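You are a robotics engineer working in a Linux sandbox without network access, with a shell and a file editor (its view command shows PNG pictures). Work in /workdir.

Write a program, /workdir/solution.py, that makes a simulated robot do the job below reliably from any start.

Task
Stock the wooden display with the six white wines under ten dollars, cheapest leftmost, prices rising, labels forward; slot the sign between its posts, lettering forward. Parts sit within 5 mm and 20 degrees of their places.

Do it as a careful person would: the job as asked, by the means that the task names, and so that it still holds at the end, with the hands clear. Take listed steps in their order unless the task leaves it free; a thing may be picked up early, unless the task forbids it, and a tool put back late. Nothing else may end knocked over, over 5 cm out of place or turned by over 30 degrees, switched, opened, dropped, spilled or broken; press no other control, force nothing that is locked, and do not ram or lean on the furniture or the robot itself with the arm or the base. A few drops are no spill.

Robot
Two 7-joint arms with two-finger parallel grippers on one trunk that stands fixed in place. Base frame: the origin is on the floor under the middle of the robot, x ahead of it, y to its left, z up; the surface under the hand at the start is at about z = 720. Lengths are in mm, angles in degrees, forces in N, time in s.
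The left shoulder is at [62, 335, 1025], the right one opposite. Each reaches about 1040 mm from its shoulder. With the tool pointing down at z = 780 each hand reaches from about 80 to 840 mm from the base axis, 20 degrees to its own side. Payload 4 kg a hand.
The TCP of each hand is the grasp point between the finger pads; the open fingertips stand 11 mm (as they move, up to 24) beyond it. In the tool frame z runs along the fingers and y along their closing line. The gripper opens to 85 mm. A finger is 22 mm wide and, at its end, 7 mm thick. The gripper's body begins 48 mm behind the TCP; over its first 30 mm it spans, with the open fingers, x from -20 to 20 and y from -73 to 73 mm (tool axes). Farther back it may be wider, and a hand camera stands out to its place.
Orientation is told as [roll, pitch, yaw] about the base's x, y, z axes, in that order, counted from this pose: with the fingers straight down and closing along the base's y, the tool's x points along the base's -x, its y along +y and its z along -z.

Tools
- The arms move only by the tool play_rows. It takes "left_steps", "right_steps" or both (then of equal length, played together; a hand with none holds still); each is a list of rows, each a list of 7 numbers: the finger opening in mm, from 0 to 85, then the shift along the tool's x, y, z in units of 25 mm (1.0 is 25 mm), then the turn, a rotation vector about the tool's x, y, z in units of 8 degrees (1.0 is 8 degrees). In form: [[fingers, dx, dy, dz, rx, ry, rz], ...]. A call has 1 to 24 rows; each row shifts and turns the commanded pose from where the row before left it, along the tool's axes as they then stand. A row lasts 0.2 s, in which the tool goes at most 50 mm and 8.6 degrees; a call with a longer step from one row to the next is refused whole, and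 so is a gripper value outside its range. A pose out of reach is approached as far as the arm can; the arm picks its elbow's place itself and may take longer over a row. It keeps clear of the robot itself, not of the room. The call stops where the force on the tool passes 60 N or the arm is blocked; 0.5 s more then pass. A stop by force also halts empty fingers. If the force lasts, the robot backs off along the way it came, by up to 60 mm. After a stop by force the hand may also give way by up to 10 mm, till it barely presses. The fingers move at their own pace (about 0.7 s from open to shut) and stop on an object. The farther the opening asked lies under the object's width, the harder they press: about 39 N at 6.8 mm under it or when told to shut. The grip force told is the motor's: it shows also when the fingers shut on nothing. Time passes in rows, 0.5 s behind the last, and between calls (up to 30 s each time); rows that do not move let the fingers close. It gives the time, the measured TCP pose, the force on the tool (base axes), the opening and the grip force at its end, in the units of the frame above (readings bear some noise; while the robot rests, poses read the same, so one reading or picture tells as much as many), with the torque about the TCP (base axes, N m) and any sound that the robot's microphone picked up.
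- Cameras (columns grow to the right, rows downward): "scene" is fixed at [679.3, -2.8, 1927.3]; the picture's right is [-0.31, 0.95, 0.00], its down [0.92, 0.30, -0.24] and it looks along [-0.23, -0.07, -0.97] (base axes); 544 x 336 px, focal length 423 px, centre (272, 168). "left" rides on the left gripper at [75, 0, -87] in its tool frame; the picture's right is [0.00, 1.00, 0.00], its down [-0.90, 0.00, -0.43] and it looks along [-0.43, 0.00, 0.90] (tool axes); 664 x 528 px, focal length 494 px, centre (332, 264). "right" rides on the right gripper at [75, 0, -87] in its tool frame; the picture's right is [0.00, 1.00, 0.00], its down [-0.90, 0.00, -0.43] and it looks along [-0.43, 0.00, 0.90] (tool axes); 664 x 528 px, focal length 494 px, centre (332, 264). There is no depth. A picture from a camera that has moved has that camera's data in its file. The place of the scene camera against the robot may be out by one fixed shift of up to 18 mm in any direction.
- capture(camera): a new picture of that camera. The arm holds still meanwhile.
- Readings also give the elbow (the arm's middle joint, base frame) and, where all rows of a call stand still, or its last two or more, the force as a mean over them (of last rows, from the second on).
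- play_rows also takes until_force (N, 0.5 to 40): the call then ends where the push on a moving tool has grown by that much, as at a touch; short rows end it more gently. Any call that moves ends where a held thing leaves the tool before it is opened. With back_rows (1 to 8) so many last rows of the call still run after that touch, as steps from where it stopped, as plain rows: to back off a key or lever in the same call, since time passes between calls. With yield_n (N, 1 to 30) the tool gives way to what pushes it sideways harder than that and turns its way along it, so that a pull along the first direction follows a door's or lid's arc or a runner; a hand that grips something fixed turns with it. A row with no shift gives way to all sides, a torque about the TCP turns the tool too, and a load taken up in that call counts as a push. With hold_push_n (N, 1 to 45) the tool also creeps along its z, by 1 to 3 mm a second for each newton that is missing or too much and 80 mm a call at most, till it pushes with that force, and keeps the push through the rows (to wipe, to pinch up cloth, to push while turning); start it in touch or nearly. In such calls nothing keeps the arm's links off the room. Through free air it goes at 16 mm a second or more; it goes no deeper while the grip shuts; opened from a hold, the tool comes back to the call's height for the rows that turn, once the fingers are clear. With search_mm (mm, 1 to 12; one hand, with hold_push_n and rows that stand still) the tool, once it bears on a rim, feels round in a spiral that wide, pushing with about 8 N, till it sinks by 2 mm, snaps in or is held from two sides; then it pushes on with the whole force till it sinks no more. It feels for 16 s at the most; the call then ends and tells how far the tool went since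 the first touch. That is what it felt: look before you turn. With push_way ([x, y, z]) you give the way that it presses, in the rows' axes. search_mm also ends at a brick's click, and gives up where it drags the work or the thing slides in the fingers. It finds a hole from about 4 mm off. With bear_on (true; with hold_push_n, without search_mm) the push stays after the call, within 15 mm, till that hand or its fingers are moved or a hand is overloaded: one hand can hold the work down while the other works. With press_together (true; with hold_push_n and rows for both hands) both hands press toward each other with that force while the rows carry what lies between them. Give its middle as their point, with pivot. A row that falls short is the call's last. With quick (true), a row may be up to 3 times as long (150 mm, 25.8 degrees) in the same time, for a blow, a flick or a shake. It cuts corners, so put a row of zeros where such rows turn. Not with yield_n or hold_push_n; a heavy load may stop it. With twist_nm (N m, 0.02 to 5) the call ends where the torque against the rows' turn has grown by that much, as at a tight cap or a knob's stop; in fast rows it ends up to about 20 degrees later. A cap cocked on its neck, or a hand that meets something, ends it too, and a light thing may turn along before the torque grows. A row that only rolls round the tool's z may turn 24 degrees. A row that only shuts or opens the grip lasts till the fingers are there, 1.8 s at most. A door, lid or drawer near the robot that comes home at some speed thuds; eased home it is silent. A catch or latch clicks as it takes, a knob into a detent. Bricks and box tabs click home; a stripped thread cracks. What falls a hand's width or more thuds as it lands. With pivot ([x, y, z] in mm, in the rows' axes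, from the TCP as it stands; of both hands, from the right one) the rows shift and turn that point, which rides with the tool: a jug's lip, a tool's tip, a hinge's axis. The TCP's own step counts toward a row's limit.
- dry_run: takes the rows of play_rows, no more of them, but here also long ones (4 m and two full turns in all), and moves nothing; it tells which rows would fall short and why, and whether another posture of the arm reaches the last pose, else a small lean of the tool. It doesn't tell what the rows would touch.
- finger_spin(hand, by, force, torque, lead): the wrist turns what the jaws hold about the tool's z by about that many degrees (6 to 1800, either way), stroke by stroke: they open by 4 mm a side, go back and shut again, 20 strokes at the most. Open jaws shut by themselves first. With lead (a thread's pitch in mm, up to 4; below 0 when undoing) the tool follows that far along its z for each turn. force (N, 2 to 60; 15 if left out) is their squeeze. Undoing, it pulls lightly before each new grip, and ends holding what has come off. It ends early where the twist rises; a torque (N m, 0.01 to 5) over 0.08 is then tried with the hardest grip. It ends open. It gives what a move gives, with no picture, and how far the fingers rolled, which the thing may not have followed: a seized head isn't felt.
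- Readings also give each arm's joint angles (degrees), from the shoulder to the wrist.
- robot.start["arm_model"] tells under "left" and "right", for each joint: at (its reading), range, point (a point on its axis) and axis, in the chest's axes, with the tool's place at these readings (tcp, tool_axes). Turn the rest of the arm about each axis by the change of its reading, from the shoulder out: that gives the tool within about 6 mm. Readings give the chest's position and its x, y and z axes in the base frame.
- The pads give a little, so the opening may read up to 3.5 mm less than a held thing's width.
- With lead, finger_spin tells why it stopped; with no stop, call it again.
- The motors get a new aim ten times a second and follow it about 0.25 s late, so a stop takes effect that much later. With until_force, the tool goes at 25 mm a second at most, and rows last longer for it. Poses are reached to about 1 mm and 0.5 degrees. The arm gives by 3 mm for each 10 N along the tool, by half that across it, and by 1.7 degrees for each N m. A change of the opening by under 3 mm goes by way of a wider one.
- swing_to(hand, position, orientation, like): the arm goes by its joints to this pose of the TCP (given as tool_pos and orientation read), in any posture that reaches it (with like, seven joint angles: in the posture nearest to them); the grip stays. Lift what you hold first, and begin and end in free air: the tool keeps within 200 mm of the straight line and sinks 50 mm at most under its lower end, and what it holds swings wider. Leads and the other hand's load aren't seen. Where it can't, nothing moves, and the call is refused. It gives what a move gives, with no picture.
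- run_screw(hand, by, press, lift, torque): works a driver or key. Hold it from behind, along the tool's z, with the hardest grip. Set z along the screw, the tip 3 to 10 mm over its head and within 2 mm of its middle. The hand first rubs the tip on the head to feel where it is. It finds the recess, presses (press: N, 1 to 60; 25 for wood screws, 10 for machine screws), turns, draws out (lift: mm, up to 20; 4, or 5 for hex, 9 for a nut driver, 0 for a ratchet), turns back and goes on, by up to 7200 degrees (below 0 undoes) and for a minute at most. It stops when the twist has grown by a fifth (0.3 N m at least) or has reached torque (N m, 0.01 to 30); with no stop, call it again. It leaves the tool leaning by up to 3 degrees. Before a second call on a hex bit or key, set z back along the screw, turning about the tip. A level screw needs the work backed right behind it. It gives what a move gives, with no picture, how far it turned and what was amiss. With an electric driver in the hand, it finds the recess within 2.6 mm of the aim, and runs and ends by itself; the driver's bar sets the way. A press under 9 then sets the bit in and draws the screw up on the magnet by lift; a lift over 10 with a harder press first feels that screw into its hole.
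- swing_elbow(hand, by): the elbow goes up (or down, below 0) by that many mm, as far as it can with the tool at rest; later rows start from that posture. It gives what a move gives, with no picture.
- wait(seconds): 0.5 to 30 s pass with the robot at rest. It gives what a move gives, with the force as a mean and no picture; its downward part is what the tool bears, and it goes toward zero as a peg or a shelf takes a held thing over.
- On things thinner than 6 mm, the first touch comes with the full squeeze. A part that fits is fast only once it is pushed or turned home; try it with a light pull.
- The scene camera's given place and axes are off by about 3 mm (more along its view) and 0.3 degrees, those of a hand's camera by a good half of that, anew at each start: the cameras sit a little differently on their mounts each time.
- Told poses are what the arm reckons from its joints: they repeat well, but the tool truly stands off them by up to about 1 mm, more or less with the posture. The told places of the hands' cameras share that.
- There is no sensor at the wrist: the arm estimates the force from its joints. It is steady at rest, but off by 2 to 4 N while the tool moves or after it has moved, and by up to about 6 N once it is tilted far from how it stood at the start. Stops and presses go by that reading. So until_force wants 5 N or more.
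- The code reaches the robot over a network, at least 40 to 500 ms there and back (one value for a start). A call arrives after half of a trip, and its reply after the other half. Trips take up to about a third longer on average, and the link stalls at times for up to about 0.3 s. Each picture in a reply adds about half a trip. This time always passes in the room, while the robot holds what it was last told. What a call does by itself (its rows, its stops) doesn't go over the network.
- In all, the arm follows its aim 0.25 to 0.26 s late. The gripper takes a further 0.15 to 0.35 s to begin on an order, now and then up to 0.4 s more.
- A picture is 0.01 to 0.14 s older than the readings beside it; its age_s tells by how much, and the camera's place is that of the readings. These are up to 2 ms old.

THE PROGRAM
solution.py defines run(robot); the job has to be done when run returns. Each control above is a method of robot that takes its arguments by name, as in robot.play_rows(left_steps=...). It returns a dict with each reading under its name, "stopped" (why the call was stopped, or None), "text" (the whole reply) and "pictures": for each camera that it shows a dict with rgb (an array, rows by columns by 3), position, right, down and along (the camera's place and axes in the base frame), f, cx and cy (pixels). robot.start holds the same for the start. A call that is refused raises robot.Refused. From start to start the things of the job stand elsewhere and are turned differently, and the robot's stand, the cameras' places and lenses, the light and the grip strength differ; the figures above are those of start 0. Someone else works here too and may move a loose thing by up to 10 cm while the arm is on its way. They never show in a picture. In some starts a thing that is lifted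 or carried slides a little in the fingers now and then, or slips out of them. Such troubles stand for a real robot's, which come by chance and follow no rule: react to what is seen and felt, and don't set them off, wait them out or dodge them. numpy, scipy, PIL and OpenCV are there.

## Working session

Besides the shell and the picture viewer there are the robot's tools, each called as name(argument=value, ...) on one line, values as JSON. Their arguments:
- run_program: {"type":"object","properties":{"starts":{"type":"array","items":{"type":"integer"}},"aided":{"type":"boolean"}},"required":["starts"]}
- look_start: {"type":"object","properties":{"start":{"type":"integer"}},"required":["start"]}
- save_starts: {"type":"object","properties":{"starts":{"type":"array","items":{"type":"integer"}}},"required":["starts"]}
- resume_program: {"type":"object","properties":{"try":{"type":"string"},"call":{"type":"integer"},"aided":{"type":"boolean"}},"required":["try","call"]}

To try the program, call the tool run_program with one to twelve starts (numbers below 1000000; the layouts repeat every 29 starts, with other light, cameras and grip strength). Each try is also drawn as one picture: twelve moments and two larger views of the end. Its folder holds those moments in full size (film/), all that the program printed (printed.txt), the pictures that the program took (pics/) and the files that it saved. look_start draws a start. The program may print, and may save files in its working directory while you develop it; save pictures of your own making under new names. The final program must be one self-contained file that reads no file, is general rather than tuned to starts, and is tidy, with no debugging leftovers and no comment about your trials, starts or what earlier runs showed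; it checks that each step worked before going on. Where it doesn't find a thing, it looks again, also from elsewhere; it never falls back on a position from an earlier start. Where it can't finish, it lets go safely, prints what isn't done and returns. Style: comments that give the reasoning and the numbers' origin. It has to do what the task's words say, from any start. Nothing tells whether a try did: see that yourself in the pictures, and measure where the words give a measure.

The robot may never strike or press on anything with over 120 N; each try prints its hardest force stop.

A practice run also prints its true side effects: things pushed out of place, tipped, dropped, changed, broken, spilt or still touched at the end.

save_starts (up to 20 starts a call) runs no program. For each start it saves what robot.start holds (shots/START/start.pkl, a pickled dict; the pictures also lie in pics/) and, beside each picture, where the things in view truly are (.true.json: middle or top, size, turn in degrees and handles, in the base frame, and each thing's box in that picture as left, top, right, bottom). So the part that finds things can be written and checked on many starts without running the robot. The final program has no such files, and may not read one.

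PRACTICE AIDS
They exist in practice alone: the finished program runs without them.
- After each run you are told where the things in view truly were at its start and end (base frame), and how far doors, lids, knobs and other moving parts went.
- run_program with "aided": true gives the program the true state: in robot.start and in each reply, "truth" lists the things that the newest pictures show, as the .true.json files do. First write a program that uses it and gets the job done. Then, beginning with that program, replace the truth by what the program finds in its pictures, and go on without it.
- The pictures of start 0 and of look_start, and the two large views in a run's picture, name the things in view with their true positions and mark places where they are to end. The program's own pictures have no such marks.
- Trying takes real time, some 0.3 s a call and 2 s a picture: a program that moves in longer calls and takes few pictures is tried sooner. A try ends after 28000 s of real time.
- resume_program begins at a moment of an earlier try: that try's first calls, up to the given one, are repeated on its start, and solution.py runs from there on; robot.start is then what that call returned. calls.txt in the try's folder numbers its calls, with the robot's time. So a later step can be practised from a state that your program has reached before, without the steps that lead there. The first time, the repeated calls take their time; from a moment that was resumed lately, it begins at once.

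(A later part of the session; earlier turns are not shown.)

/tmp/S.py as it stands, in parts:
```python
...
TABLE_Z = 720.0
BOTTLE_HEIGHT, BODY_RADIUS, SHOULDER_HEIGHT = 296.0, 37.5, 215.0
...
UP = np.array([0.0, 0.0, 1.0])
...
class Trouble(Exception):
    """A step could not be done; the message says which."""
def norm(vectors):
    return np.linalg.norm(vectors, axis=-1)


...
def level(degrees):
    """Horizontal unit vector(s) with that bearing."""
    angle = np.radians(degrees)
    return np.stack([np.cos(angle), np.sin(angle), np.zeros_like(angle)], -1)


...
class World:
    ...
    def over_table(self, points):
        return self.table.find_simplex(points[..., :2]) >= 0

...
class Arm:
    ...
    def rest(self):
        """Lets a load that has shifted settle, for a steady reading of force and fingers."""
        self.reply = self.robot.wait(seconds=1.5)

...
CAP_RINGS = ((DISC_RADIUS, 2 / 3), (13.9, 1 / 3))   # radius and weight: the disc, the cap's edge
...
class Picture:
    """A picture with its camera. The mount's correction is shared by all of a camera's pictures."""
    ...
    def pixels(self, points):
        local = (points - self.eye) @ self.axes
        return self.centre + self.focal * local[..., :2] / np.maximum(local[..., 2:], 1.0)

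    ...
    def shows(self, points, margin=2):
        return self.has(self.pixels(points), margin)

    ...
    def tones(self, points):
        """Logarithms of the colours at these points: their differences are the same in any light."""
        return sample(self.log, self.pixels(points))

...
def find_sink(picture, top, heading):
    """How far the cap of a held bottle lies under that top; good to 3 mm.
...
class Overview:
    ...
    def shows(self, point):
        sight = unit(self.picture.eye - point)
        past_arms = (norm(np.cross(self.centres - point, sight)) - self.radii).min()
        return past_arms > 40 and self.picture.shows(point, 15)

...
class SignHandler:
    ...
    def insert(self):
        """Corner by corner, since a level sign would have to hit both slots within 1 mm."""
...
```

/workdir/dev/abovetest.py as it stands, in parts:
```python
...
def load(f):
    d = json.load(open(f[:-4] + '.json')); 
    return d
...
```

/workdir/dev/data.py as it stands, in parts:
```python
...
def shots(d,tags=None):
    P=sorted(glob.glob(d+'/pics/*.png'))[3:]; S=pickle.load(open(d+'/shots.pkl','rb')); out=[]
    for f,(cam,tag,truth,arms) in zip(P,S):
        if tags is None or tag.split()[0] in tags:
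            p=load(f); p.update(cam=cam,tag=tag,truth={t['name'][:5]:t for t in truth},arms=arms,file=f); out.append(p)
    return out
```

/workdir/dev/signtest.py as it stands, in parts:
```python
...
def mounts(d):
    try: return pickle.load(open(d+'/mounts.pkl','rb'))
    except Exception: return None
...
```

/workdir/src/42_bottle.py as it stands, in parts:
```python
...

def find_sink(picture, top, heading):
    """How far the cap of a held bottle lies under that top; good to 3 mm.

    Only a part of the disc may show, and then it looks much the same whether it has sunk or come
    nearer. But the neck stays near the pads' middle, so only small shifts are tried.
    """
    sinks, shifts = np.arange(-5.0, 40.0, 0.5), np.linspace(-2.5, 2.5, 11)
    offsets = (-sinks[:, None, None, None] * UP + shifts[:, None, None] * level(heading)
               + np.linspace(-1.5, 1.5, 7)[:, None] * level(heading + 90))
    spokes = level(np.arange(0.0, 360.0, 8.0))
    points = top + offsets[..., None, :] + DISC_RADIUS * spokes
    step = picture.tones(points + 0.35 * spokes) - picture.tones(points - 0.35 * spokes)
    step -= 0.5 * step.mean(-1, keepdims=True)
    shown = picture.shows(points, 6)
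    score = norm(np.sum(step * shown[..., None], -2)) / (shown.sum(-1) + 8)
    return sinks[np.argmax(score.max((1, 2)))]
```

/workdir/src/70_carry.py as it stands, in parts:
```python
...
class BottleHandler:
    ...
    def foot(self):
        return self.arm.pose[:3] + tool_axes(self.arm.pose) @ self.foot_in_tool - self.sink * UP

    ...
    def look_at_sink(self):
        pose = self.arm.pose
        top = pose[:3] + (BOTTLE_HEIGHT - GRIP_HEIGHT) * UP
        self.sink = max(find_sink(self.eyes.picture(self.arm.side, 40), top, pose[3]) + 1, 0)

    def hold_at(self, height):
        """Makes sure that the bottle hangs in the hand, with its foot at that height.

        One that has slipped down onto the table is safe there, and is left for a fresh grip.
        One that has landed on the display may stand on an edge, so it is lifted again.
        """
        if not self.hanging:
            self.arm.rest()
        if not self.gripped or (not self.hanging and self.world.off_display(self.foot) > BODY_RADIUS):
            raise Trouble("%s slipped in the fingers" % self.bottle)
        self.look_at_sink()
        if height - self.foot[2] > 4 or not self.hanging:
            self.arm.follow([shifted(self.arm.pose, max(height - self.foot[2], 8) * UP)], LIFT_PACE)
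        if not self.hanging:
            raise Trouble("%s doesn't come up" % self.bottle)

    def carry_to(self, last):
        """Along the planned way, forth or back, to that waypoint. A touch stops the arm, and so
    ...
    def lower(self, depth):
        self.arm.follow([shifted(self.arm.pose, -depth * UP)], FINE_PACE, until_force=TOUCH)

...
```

```bash
cd /workdir && cat > dev/sinkdata.py <<'E'
import sys, json, glob, pickle, os
os.system('cat /workdir/src/*.py > /tmp/S.py'); sys.path.insert(0, '/tmp')
import S, numpy as np
from PIL import Image
def cases(runs):
    for r in runs:
        try: shots = pickle.load(open(r + '/shots.pkl', 'rb')); mounts = pickle.load(open(r + '/mounts.pkl', 'rb'))
        except Exception: continue
        files = sorted(glob.glob(r + '/pics/*.png'), key=lambda f: int(os.path.basename(f).split('_')[0]))[-len(shots):]
        for f, (cam, tag, T, arms) in zip(files, shots):
            if tag != 'look_at_sink' or not T: continue
            pose = arms[cam][0]
            axis = lambda t: np.array([*t['centre'][:2], t['foot_top_z'][1]]) - 6 * S.level(t['yaw'] - 90.)
            t = min(T, key=lambda t: S.norm((axis(t) - pose[:3])[:2]))
            if S.norm((axis(t) - pose[:3])[:2]) > 40: continue
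            top = pose[:3] + 33 * S.UP
            yield f, cam, mounts[cam], pose, top, top[2] - axis(t)[2], t
def picture(f, mount):
    d = json.load(open(f[:-4] + '.json')); d['rgb'] = np.array(Image.open(f).convert('RGB'))
    return S.Picture(d, mount, 40)
if __name__ == '__main__':
    C = list(cases(sorted(glob.glob('/workdir/runs/0[2-9]*'))))
    pickle.dump(C, open('/tmp/sinkcases.pkl', 'wb'))
    import collections
    print(len(C)); print(sorted(collections.Counter((round(c[3][4] / 15) * 15, int(c[5] // 5 * 5)) for c in C).items()))
    E = np.array([(S.find_sink(picture(c[0], c[2]), c[4], c[3][3]), c[5]) for c in C])
    d = E[:, 0] - E[:, 1]
    for lo, hi in ((-9, 5), (5, 20), (20, 50)):
        m = (E[:, 1] >= lo) & (E[:, 1] < hi); print(lo, hi, m.sum(), np.percentile(d[m], [0, 5, 50, 95, 100]).round(1) if m.any() else '')
E
python dev/sinkdata.py
```

```text
480
[((0, -5), 61), ((0, 0), 82), ((15, -5), 88), ((15, 0), 51), ((15, 30), 1), ((15, 40), 7), ((30, -5), 45), ((30, 0), 25), ((30, 25), 24), ((30, 30), 61), ((30, 35), 20), ((30, 40), 1), ((45, -5), 11), ((45, 0), 3)]
-9 5 366 [-4.9 -2.5 -0.9  1.3  3.8]
5 20 0 
20 50 114 [-42.7 -35.8 -31.4  -2.   -0.4]
```

```bash
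cd /workdir && python - <<'E'
import pickle, numpy as np, sys
sys.path.insert(0,'dev')
import sinkdata as D, S, cv2
C=pickle.load(open('/tmp/sinkcases.pkl','rb'))
rng=np.random.default_rng(1)
pick=[]
for tilt,lo,hi,n in ((0,-9,5,4),(15,-9,5,4),(30,-9,5,4),(45,-9,5,2),(15,20,50,3),(30,20,50,3)):
    c=[c for c in C if abs(c[3][4]-tilt)<7 and lo<=c[5]<hi]
    pick+=[c[i] for i in rng.choice(len(c),n,replace=False)]
W=np.zeros((4*240,5*280,3),np.uint8)
for i,c in enumerate(pick):
    p=D.picture(c[0],c[2]); im=p.rgb.copy()
    for r in (9.25,13.9):
        for u,v in p.pixels(c[4]-c[5]*S.UP+r*S.level(np.arange(0,360,20.))): cv2.circle(im,(int(u),int(v)),1,(0,255,0),-1)
    im=im[288:528,192:472].copy(); cv2.putText(im,'%d %.0f'%(round(c[3][4]),c[5]),(4,20),0,.6,(255,255,0),2)
    W[i//5*240:i//5*240+240,i%5*280:i%5*280+280]=im
cv2.imwrite('/tmp/a.png',W[...,::-1])
E
```

```text
(no output)
```

View /tmp/a.png

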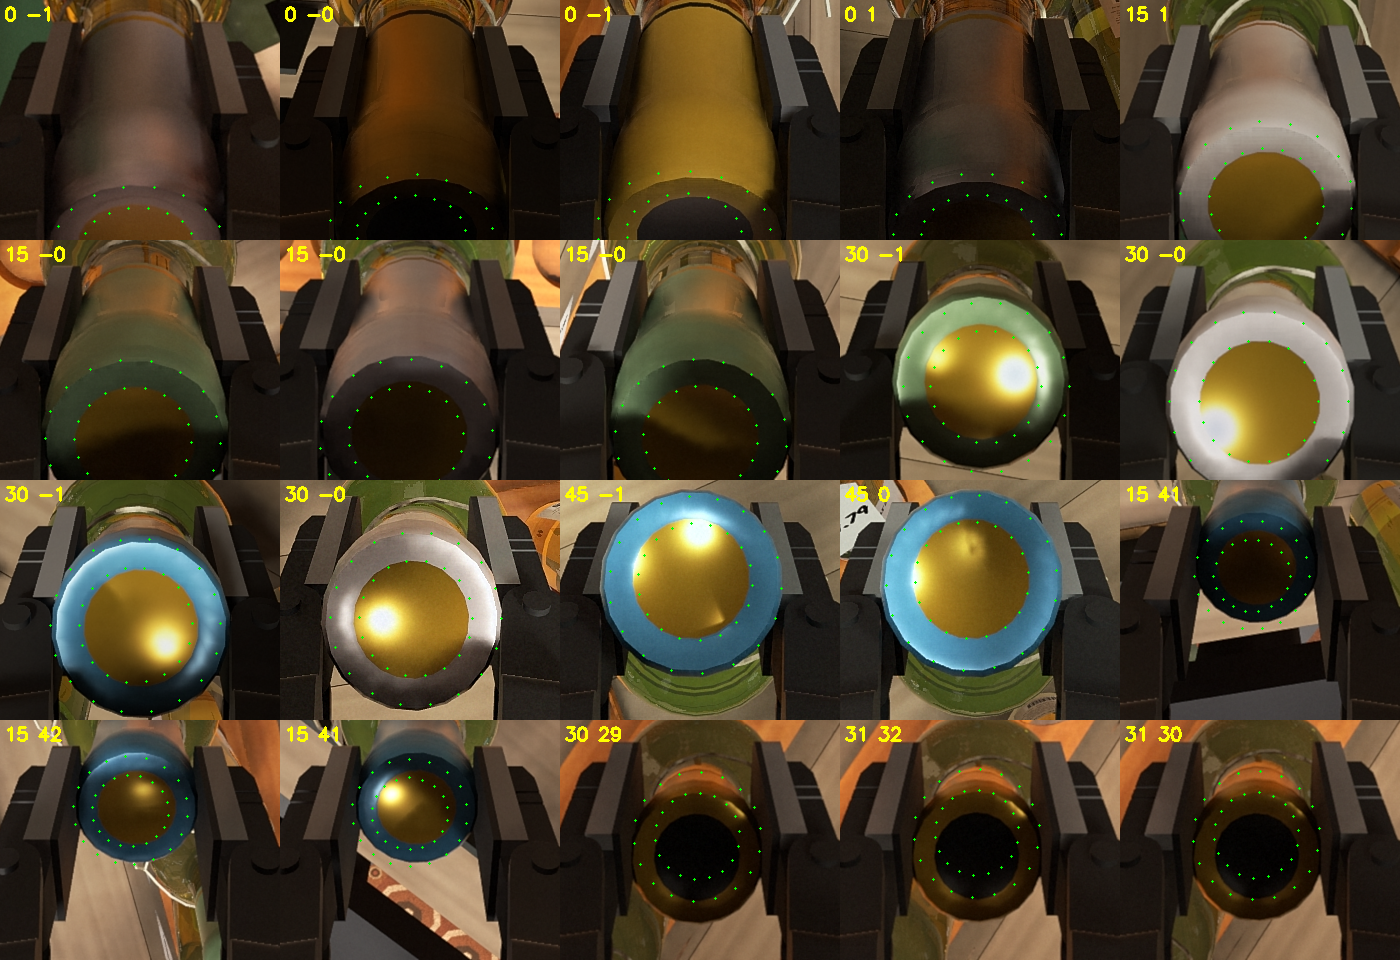

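```bash
cd /workdir && cat > dev/sinktest.py <<'E'
import pickle, numpy as np, sys, time
sys.path.insert(0,'/workdir/dev')
import sinkdata as D
from S import *
C=pickle.load(open('/tmp/sinkcases.pkl','rb'))
C=[c for i,c in enumerate(C) if c[5]>38 or i%2==0]
def variants(picture, top, heading):
    sinks = np.arange(-5.0, 50.0, 1.0)[:, None, None, None]
    along = np.linspace(-1, 1, 25)[:, None, None] * (3 + np.maximum(sinks, 0) / 5)
    middles = top - sinks * UP + along * level(heading) + np.linspace(-1.5, 1.5, 5)[:, None] * level(heading + 90)
    spokes = level(np.arange(0.0, 360.0, 10.0))
    R = []
    for radius, w in CAP_RINGS:
        points = middles[..., None, :] + radius * spokes
        def step(d):
            s = picture.tones(points + 0.35 * d) - picture.tones(points - 0.35 * d)
            return s - 0.5 * s.mean(-1, keepdims=True)
        R.append((step(spokes), step(np.cross(UP, spokes)), picture.shows(points, 6), w))
    out = {}
    for eps in (0.02, 0.05):
      for prior in (4, 10):
        coh = sum(w * np.sum((norm(a)**2 - norm(b)**2) / (norm(a)**2 + norm(b)**2 + eps**2) * sh, -1) / (sh.sum(-1) + prior) for a, b, sh, w in R)
        sg = sum(w * norm(np.sum(a / (norm(a) + 2 * eps)[..., None] * sh[..., None], -2)) / (sh.sum(-1) + prior) for a, b, sh, w in R)
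        mg = sum(w * np.sum((norm(a) - norm(b)) / (norm(a) + 3 * eps) * sh, -1) / (sh.sum(-1) + prior) for a, b, sh, w in R)
        for n, s in (('coh', coh), ('sg', sg), ('mg', mg)): out[n, eps, prior] = sinks.ravel()[np.argmax(s.max((1, 2)))]
    return out
t=time.time()
O=[variants(D.picture(c[0],c[2]),c[4],c[3][3]) for c in C]; T=np.array([c[5] for c in C])
print(len(C), time.time()-t)
for k in O[0]:
    d=np.array([o[k] for o in O])-T
    print(k, *[np.percentile(d[m],[0,2,50,98,100]).round(1) for m in (T<10,T>10)], (abs(d)>6).sum())
E
python dev/sinktest.py
```

```text
250 107.04019260406494
('coh', 0.02, 4) [-4.4 -3.1 -0.4  3.   3.6] [-4.1 -3.  -0.4  4.8  5.7] 0
('sg', 0.02, 4) [-4.  -2.8 -0.4  3.   5.6] [-5.9 -5.7 -2.8  4.9  5.5] 0
('mg', 0.02, 4) [-3.4 -3.1 -0.5  3.1  4. ] [-3.7 -2.9 -0.6  4.2  5. ] 0
('coh', 0.02, 10) [-4.4 -3.1 -0.2  3.2  4. ] [-4.1 -3.  -0.4  4.8  5.7] 0
('sg', 0.02, 10) [-4.  -2.8 -0.2  3.2  5.6] [-5.9 -5.7 -2.8  4.9  5.5] 0
('mg', 0.02, 10) [-3.4 -2.8 -0.3  3.2  4. ] [-3.7 -2.9 -0.6  4.2  5. ] 0
('coh', 0.05, 4) [-3.4 -3.2 -0.2  2.9  4. ] [-2.9 -2.8 -0.3  4.6  5. ] 0
('sg', 0.05, 4) [-3.4 -2.3 -0.4  2.7  5.6] [-5.4 -4.8 -1.7  4.9  5.5] 0
('mg', 0.05, 4) [-3.2 -2.3 -0.4  3.   3.8] [-3.7 -2.9 -0.6  4.2  5. ] 0
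('coh', 0.05, 10) [-3.3 -2.2 -0.1  3.1  4. ] [-2.9 -2.8 -0.3  4.6  5. ] 0
('sg', 0.05, 10) [-3.4 -2.3 -0.3  3.2  5.6] [-5.4 -4.8 -1.7  4.9  5.5] 0
('mg', 0.05, 10) [-3.2 -2.3 -0.2  3.   3.8] [-3.7 -2.9 -0.6  4.2  5. ] 0
```

```bash
cd /workdir && python - <<'E'
p='src/42_bottle.py'; s=open(p).read()
old=s[s.index("def find_sink"):]
s=s.replace(old,'''def find_sink(picture, top, heading):
    """How far the cap of a held bottle lies under that top; good to 5 mm.

    Only a part of the cap may show, and then it looks much the same whether it has sunk or come
    nearer. But the neck leaves the pads' middle only as it slides, so few shifts are tried.
    """
    sinks = np.arange(-5.0, 50.0)[:, None, None, None]
    along = np.linspace(-1, 1, 25)[:, None, None] * (3 + np.maximum(sinks, 0) / 5)
    across = np.linspace(-1.5, 1.5, 5)[:, None]
    middles = top - sinks * UP + along * level(heading) + across * level(heading + 90)
    spokes, score = level(np.arange(0.0, 360.0, 10.0)), 0
    for radius, weight in CAP_RINGS:
        points = middles[..., None, :] + radius * spokes
        steps = np.array([picture.tones(points + 0.35 * way) - picture.tones(points - 0.35 * way)
                          for way in (spokes, np.cross(UP, spokes))])
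        outward, around = norm(steps - 0.5 * steps.mean(-1, keepdims=True)) ** 2
        shown = picture.shows(points, 6)
        ringlike = (outward - around) / (outward + around + 0.05 ** 2)
        score += weight * np.sum(ringlike * shown, -1) / (shown.sum(-1) + 10)
    return sinks.ravel()[np.argmax(score.max((1, 2)))]
''')
open(p,'w').write(s)

p='src/70_carry.py'; s=open(p).read()
old=s[s.index("    def hold_at(self, height):"):s.index("        if height - self.foot[2] > 4")]
s=s.replace(old,'''    def hold_at(self, height):
        """Makes sure that the bottle hangs in the hand, with its foot at that height.

        One that has slipped down onto the table is safe there, and is left for a fresh grip; so
        is one that hangs only by its lip. One that has landed on the display may stand on an
        edge, so it is lifted again.
        """
        if not self.hanging:
            self.arm.rest()
        if self.gripped:
            self.look_at_sink()
        off_display = self.world.off_display(self.foot) - BODY_RADIUS
        if self.hanging and self.sink > 15 and off_display > 10 and self.world.over_table(self.foot):
            self.lower(self.foot[2] - TABLE_Z + 18)
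        if not self.gripped or (not self.hanging and off_display > 0):
            raise Trouble("%s slipped in the fingers" % self.bottle)
''')
open(p,'w').write(s)
E
sed -n '/def hold_at/,/def carry_to/p' src/70_carry.py
```

```text
    def hold_at(self, height):
        """Makes sure that the bottle hangs in the hand, with its foot at that height.

        One that has slipped down onto the table is safe there, and is left for a fresh grip; so
        is one that hangs only by its lip. One that has landed on the display may stand on an
        edge, so it is lifted again.
        """
        if not self.hanging:
            self.arm.rest()
        if self.gripped:
            self.look_at_sink()
        off_display = self.world.off_display(self.foot) - BODY_RADIUS
        if self.hanging and self.sink > 15 and off_display > 10 and self.world.over_table(self.foot):
            self.lower(self.foot[2] - TABLE_Z + 18)
        if not self.gripped or (not self.hanging and off_display > 0):
            raise Trouble("%s slipped in the fingers" % self.bottle)
        if height - self.foot[2] > 4 or not self.hanging:
            self.arm.follow([shifted(self.arm.pose, max(height - self.foot[2], 8) * UP)], LIFT_PACE)
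        if not self.hanging:
            raise Trouble("%s doesn't come up" % self.bottle)

    def carry_to(self, last):
```

```bash
cd /workdir && ls && wc -l src/*.py && cat build.sh && cat src/80_job.py
```

```text
__pycache__
build.sh
build_aided.sh
dev
mk_sign.sh
pics
runs
shots
solution.py
src
src_onehand_bak
start0
tmp
     1 src/00_doc.py
   317 src/10_model.py
   203 src/20_arm.py
   227 src/30_plan.py
    86 src/35_views.py
   113 src/40_see.py
   145 src/42_bottle.py
   189 src/44_survey.py
   133 src/50_sign.py
   163 src/60_eyes.py
   156 src/70_carry.py
   203 src/75_slot.py
   160 src/80_job.py
  2096 total
cat src/*.py > solution.py; [ "$1" = dev ] && cat dev/wrap.py >> solution.py; python -m py_compile solution.py && wc -l solution.py


# ---------------------------------------------------------------------------------------------
# The job
# ---------------------------------------------------------------------------------------------

PRICE_LIMIT = 1000                      # cents
FACING_TOLERANCE = 12.0                 # the task allows 20 degrees, a reading may be 8 off


class Job:
    """Each step does the next thing that the table, as last seen, still needs."""

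    def __init__(self, robot):
        self.world = World()
        self.arms = [Arm(robot, side, self.world) for side in SIDES]
        self.arms[0].other, self.arms[1].other = self.arms[::-1]
        self.eyes = Eyes(robot, self.world, self.arms)
        self.unfolded, self.needs_survey, self.unchecked_moves = False, True, False
        self.sign_slotted, self.sign_seen_home = False, None

    @property
    def unread(self):
        return [bottle for bottle in self.world.bottles if bottle.white and bottle.price is None]

    @property
    def wines(self):
        """Those that belong in the display, the cheapest first."""
        cheap = [bottle for bottle in self.world.bottles
                 if bottle.price is not None and bottle.price < PRICE_LIMIT]
        return sorted(cheap, key=lambda bottle: bottle.price)

    def goals(self):
        """Foot and facing for each bottle that isn't yet where it belongs."""
        wines, world = self.wines, self.world
        all_known = len(wines) == POCKET_COUNT
        goals = {bottle: bottle.found_at for bottle in world.bottles
                 if bottle.found_at and bottle not in wines and (all_known or bottle.price is not None)}
        if all_known:
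            goals.update({bottle: (world.pocket(index), world.display.yaw + 180)
                          for index, bottle in enumerate(wines)})
        return {bottle: (foot, facing) for bottle, (foot, facing) in goals.items()
                if norm(bottle.foot - foot) > 10 or abs(wrap(bottle.facing - facing)) > FACING_TOLERANCE}

    def unfold(self):
        """Takes both arms high up and into their usual posture. One may be in the other's way."""
        for arm in self.arms:
            arm.rise()
        waiting = [arm for arm in self.arms if not arm.swing_out()]
        if not all([arm.swing_out() for arm in waiting]):
            raise Trouble("the arms don't get into their working posture")
        self.unfolded = True

    def read_tags(self):
        views = {bottle: tag_views(self.world, self.arms, bottle, bottle.foot, bottle.facing)
                 for bottle in self.unread if not bottle.tag_tried}
        by_arm_and_heading = {bottle: (found[0][1].side, found[0][2][3])
                              for bottle, found in views.items() if found}
        for bottle in sorted(by_arm_and_heading, key=by_arm_and_heading.get):
            self.eyes.read_tag(bottle, views[bottle])

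    def movers(self, bottles):
        """Planners for these bottles: with the usual margins, then with the least that will do."""
        for margins in ((5.0, 0.0), (2.0, -2.0)):
            yield [Mover(self.world, self.arms, bottle, *margins) for bottle in bottles]

    def move_toward(self, goals):
        """The easiest direct move, else one by way of a rest spot. Bottles behind the display go
        first: their lanes lead through pockets, which are still empty then."""
        def rank(option):
            bottle, move = option
            return move.cost - 600 * (self.world.display.local(bottle.foot)[0] > 60)

        for movers in self.movers(goals):
            options = [(mover.bottle, mover.plan_from_here(*goals[mover.bottle])) for mover in movers]
            options = [option for option in options if option[1] is not None]
            if options:
                return min(options, key=rank)
            for mover in movers:
                move = mover.plan_by_rest_spot(*goals[mover.bottle])
                if move is not None:
                    return mover.bottle, move
        raise Trouble("no grip is free for " + " or ".join(map(str, goals)))

    def move_to_show_tag(self):
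        for movers in self.movers(self.unread):
            for mover in movers:
                move = mover.plan_to_show_tag()
                if move is not None:
                    bottle = mover.bottle
                    bottle.found_at = bottle.found_at or (bottle.foot, bottle.facing)
                    return bottle, move
        raise Trouble("%d of the %d wines are found" % (len(self.wines), POCKET_COUNT))

    def slot_sign(self):
        world = self.world
        for way, grips in sign_plans(world, self.arms)[:40:8]:
            for arm in self.arms:
                arm.park()
            if SignHandler(self.eyes, way, grips).run():
                world.sign = Frame(world.display.at(POST_BACK, 0, SLOT_FLOOR_Z), world.display.yaw)
                self.sign_slotted = True
                return
        raise Trouble("no grips are free for the sign")

    def step(self):
        if not self.unfolded:
            self.unfold()
        if self.sign_slotted:
            self.sign_seen_home = self.eyes.see_slotted_sign()
            return
        if self.needs_survey:
            self.eyes.survey()
            self.needs_survey = self.unchecked_moves = False
        self.read_tags()
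        if len(self.wines) > POCKET_COUNT:
            self.world.bottles = []
            raise Trouble("more wines seem to fit than there are pockets")
        goals = self.goals()
        if goals or len(self.wines) < POCKET_COUNT:
            bottle, move = self.move_toward(goals) if goals else self.move_to_show_tag()
            self.unchecked_moves = True
            BottleHandler(self.eyes, bottle, move).run()
        elif self.unchecked_moves:      # once the sign is up, the bottles are hard to get at
            self.needs_survey = True
        else:
            self.slot_sign()

    def clear_hands(self):
        for arm in self.arms:
            try:
                arm.park()
            except Trouble as trouble:
                print("Trouble: %s." % trouble)

    def report(self):
        undone = ["%s isn't in its place" % bottle for bottle in self.goals()]
        if len(self.wines) != POCKET_COUNT:
            undone.append("%d of the %d wines are known" % (len(self.wines), POCKET_COUNT))
        if not self.sign_seen_home:
            undone.append("the sign isn't %s" % ("seen to sit home" if self.sign_slotted else "slotted"))
        for what in undone:
            print("Not done: %s." % what)
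        if not undone:
            prices = ", ".join("$%.2f" % (bottle.price / 100) for bottle in self.wines)
            print("Done: from the left %s, and the sign is up." % prices)


def run(robot):
    job, troubles = Job(robot), 0
    for _ in range(40):                 # a job without troubles takes about ten steps
        try:
            job.step()
        except (Trouble, robot.Refused) as trouble:
            print("Trouble: %s." % trouble)
            job.needs_survey, troubles = True, troubles + 1
        if job.sign_seen_home is not None or troubles > 8:
            break
    job.clear_hands()
    job.report()
```

```bash
cd /workdir && cat src/70_carry.py
```

```text
# ---------------------------------------------------------------------------------------------
# Handling a bottle
# ---------------------------------------------------------------------------------------------

class BottleHandler:
    """Carries out one Move. The bottle may slide down in the fingers, so its sink is tracked."""

    LEG = 10                            # waypoints, about 100 mm, between two looks at the hold

    def __init__(self, eyes, bottle, move):
        self.eyes, self.world, self.bottle, self.move = eyes, eyes.world, bottle, move
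        self.arm = move.arm
        self.sink, self.reached = 0.0, 0
        self.foot_in_tool = self.empty_force = None

    @property
    def foot(self):
        return self.arm.pose[:3] + tool_axes(self.arm.pose) @ self.foot_in_tool - self.sink * UP

    @property
    def gripped(self):
        return abs(self.arm.reading("finger_gap") - NECK_WIDTH) < 7

    @property
    def hanging(self):
        return self.empty_force[2] - self.arm.reading("ft_force")[2] > BOTTLE_WEIGHT / 2

    def come_over(self):
        """Brings the open hand to the bottle. False if the move has to be planned anew."""
        self.arm.other.park()
        self.eyes.check_unmoved()
        if not self.arm.go_before(self.move.grip, NECK_OPENING):
            self.bottle.failed_grips.append((self.arm, self.move.grip))
            return False
        shift, turn = self.eyes.look_closely(self.arm, self.bottle)
        self.eyes.check_unmoved()
        return shift < 4 and turn < 8

    def take(self):
        arm = self.arm
        grip = np.r_[self.bottle.foot + GRIP_HEIGHT * UP, self.move.grip[3:]]
        if arm.follow([grip], CARRY_PACE, until_force=TOUCH):
            self.bottle.failed_grips.append((arm, grip))
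            raise Trouble("the hand touched something on its way to %s" % self.bottle)
        arm.set_fingers(0)
        if not self.gripped:
            raise Trouble("the fingers missed %s" % self.bottle)
        self.foot_in_tool = (self.bottle.foot - arm.pose[:3]) @ tool_axes(arm.pose)
        self.foot_in_tool[1] = 0        # the fingers have centred it
        self.empty_force = arm.reading("ft_force")

    def look_at_sink(self):
        pose = self.arm.pose
        top = pose[:3] + (BOTTLE_HEIGHT - GRIP_HEIGHT) * UP
        self.sink = max(find_sink(self.eyes.picture(self.arm.side, 40), top, pose[3]) + 1, 0)

    def hold_at(self, height):
        """Makes sure that the bottle hangs in the hand, with its foot at that height.

        One that has slipped down onto the table is safe there, and is left for a fresh grip; so
        is one that hangs only by its lip. One that has landed on the display may stand on an
        edge, so it is lifted again.
        """
        if not self.hanging:
            self.arm.rest()
        if self.gripped:
            self.look_at_sink()
        off_display = self.world.off_display(self.foot) - BODY_RADIUS
        if self.hanging and self.sink > 15 and off_display > 10 and self.world.over_table(self.foot):
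            self.lower(self.foot[2] - TABLE_Z + 18)
        if not self.gripped or (not self.hanging and off_display > 0):
            raise Trouble("%s slipped in the fingers" % self.bottle)
        if height - self.foot[2] > 4 or not self.hanging:
            self.arm.follow([shifted(self.arm.pose, max(height - self.foot[2], 8) * UP)], LIFT_PACE)
        if not self.hanging:
            raise Trouble("%s doesn't come up" % self.bottle)

    def carry_to(self, last):
        """Along the planned way, forth or back, to that waypoint. A touch stops the arm, and so
        does the loss of the weight, before the hand can drag a slipped bottle over."""
        way, false_stops = self.move.carry, 0
        while True:
            self.hold_at(way[self.reached, 2] - GRIP_HEIGHT)
            if self.reached == last:
                return
            leg = np.arange(self.reached, last + np.sign(last - self.reached), np.sign(last - self.reached))
            leg = leg[:self.LEG + 1]
            before = self.arm.reading("ft_force")
            stopped = self.arm.follow(shifted(way[leg[1:]], self.sink * UP), CARRY_PACE, until_force=TOUCH)
            misses = norm(way[leg, :2] - self.arm.pose[:2]) + abs(wrap(way[leg, 3] - self.arm.pose[3]))
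            self.reached = leg[np.argmin(misses)] if stopped else leg[-1]
            if stopped and self.hanging:
                self.arm.rest()
                false_stops += 1
                if false_stops > 8 or norm((self.arm.reading("ft_force") - before)[:2]) > TOUCH:
                    raise Trouble("%s met something on its way" % self.bottle)

    def hops(self):
        """Places to try, the likeliest first: a pocket takes the bottle from up to 3 mm off, and
        a bottle that has slid may also have swung, which the pads allow only along the heading."""
        rows, columns = np.mgrid[-6:7, -6:7].reshape(2, -1)
        along, across = 4.0 * columns + 2.0 * (rows % 2), 3.5 * rows
        order = np.argsort(np.hypot(along / (2 + 0.6 * self.sink), across / 2), kind="stable")
        order = np.r_[order[:7], order[:25]]
        heading = self.arm.pose[3]
        return along[order, None] * level(heading) + across[order, None] * level(heading + 90)

    def lower(self, depth):
        self.arm.follow([shifted(self.arm.pose, -depth * UP)], FINE_PACE, until_force=TOUCH)

    def stand_at(self, goal):
        """Lowers the bottle till it touches. Over a pocket, a touch 22 mm too soon is its rim."""
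        for hop in self.hops():
            self.arm.follow([shifted(self.arm.pose, (goal + hop - self.foot) * [1, 1, 0])], FINE_PACE)
            self.lower(self.foot[2] - goal[2] + 18)
            if self.foot[2] > goal[2] + 13:
                self.look_at_sink()
            if self.foot[2] < goal[2] + 13 and self.gripped:
                return
            self.arm.follow([shifted(self.arm.pose, 8 * UP)], LIFT_PACE)
            self.hold_at(RIM_Z + 8)
        raise Trouble("%s doesn't go into its place" % self.bottle)

    def deliver(self):
        """Lifts, carries and stands the bottle; if that fails, stands it where it came from."""
        start = self.bottle.foot
        try:
            lift = self.move.carry[0, 2] - self.arm.pose[2]
            self.arm.follow([shifted(self.arm.pose, lift * UP)], LIFT_PACE)
            self.carry_to(len(self.move.carry) - 1)
            self.stand_at(self.move.goal)
            self.bottle.foot, self.bottle.facing = self.move.goal, self.move.facing
        except Trouble:
            try:
                if self.gripped and self.hanging:
                    self.carry_to(0)
                    self.stand_at(start)
            finally:
                if self.gripped and self.hanging:
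                    self.lower(80)
                self.bottle.foot = np.r_[self.foot[:2], start[2]]
            raise

    def run(self):
        if not self.come_over():
            return
        try:
            self.take()
            self.deliver()
        finally:
            self.arm.let_go(NECK_OPENING)
            self.eyes.note_own_move(self.bottle)
        self.bottle.tag_tried = False
        self.eyes.look_closely(self.arm, self.bottle)
```

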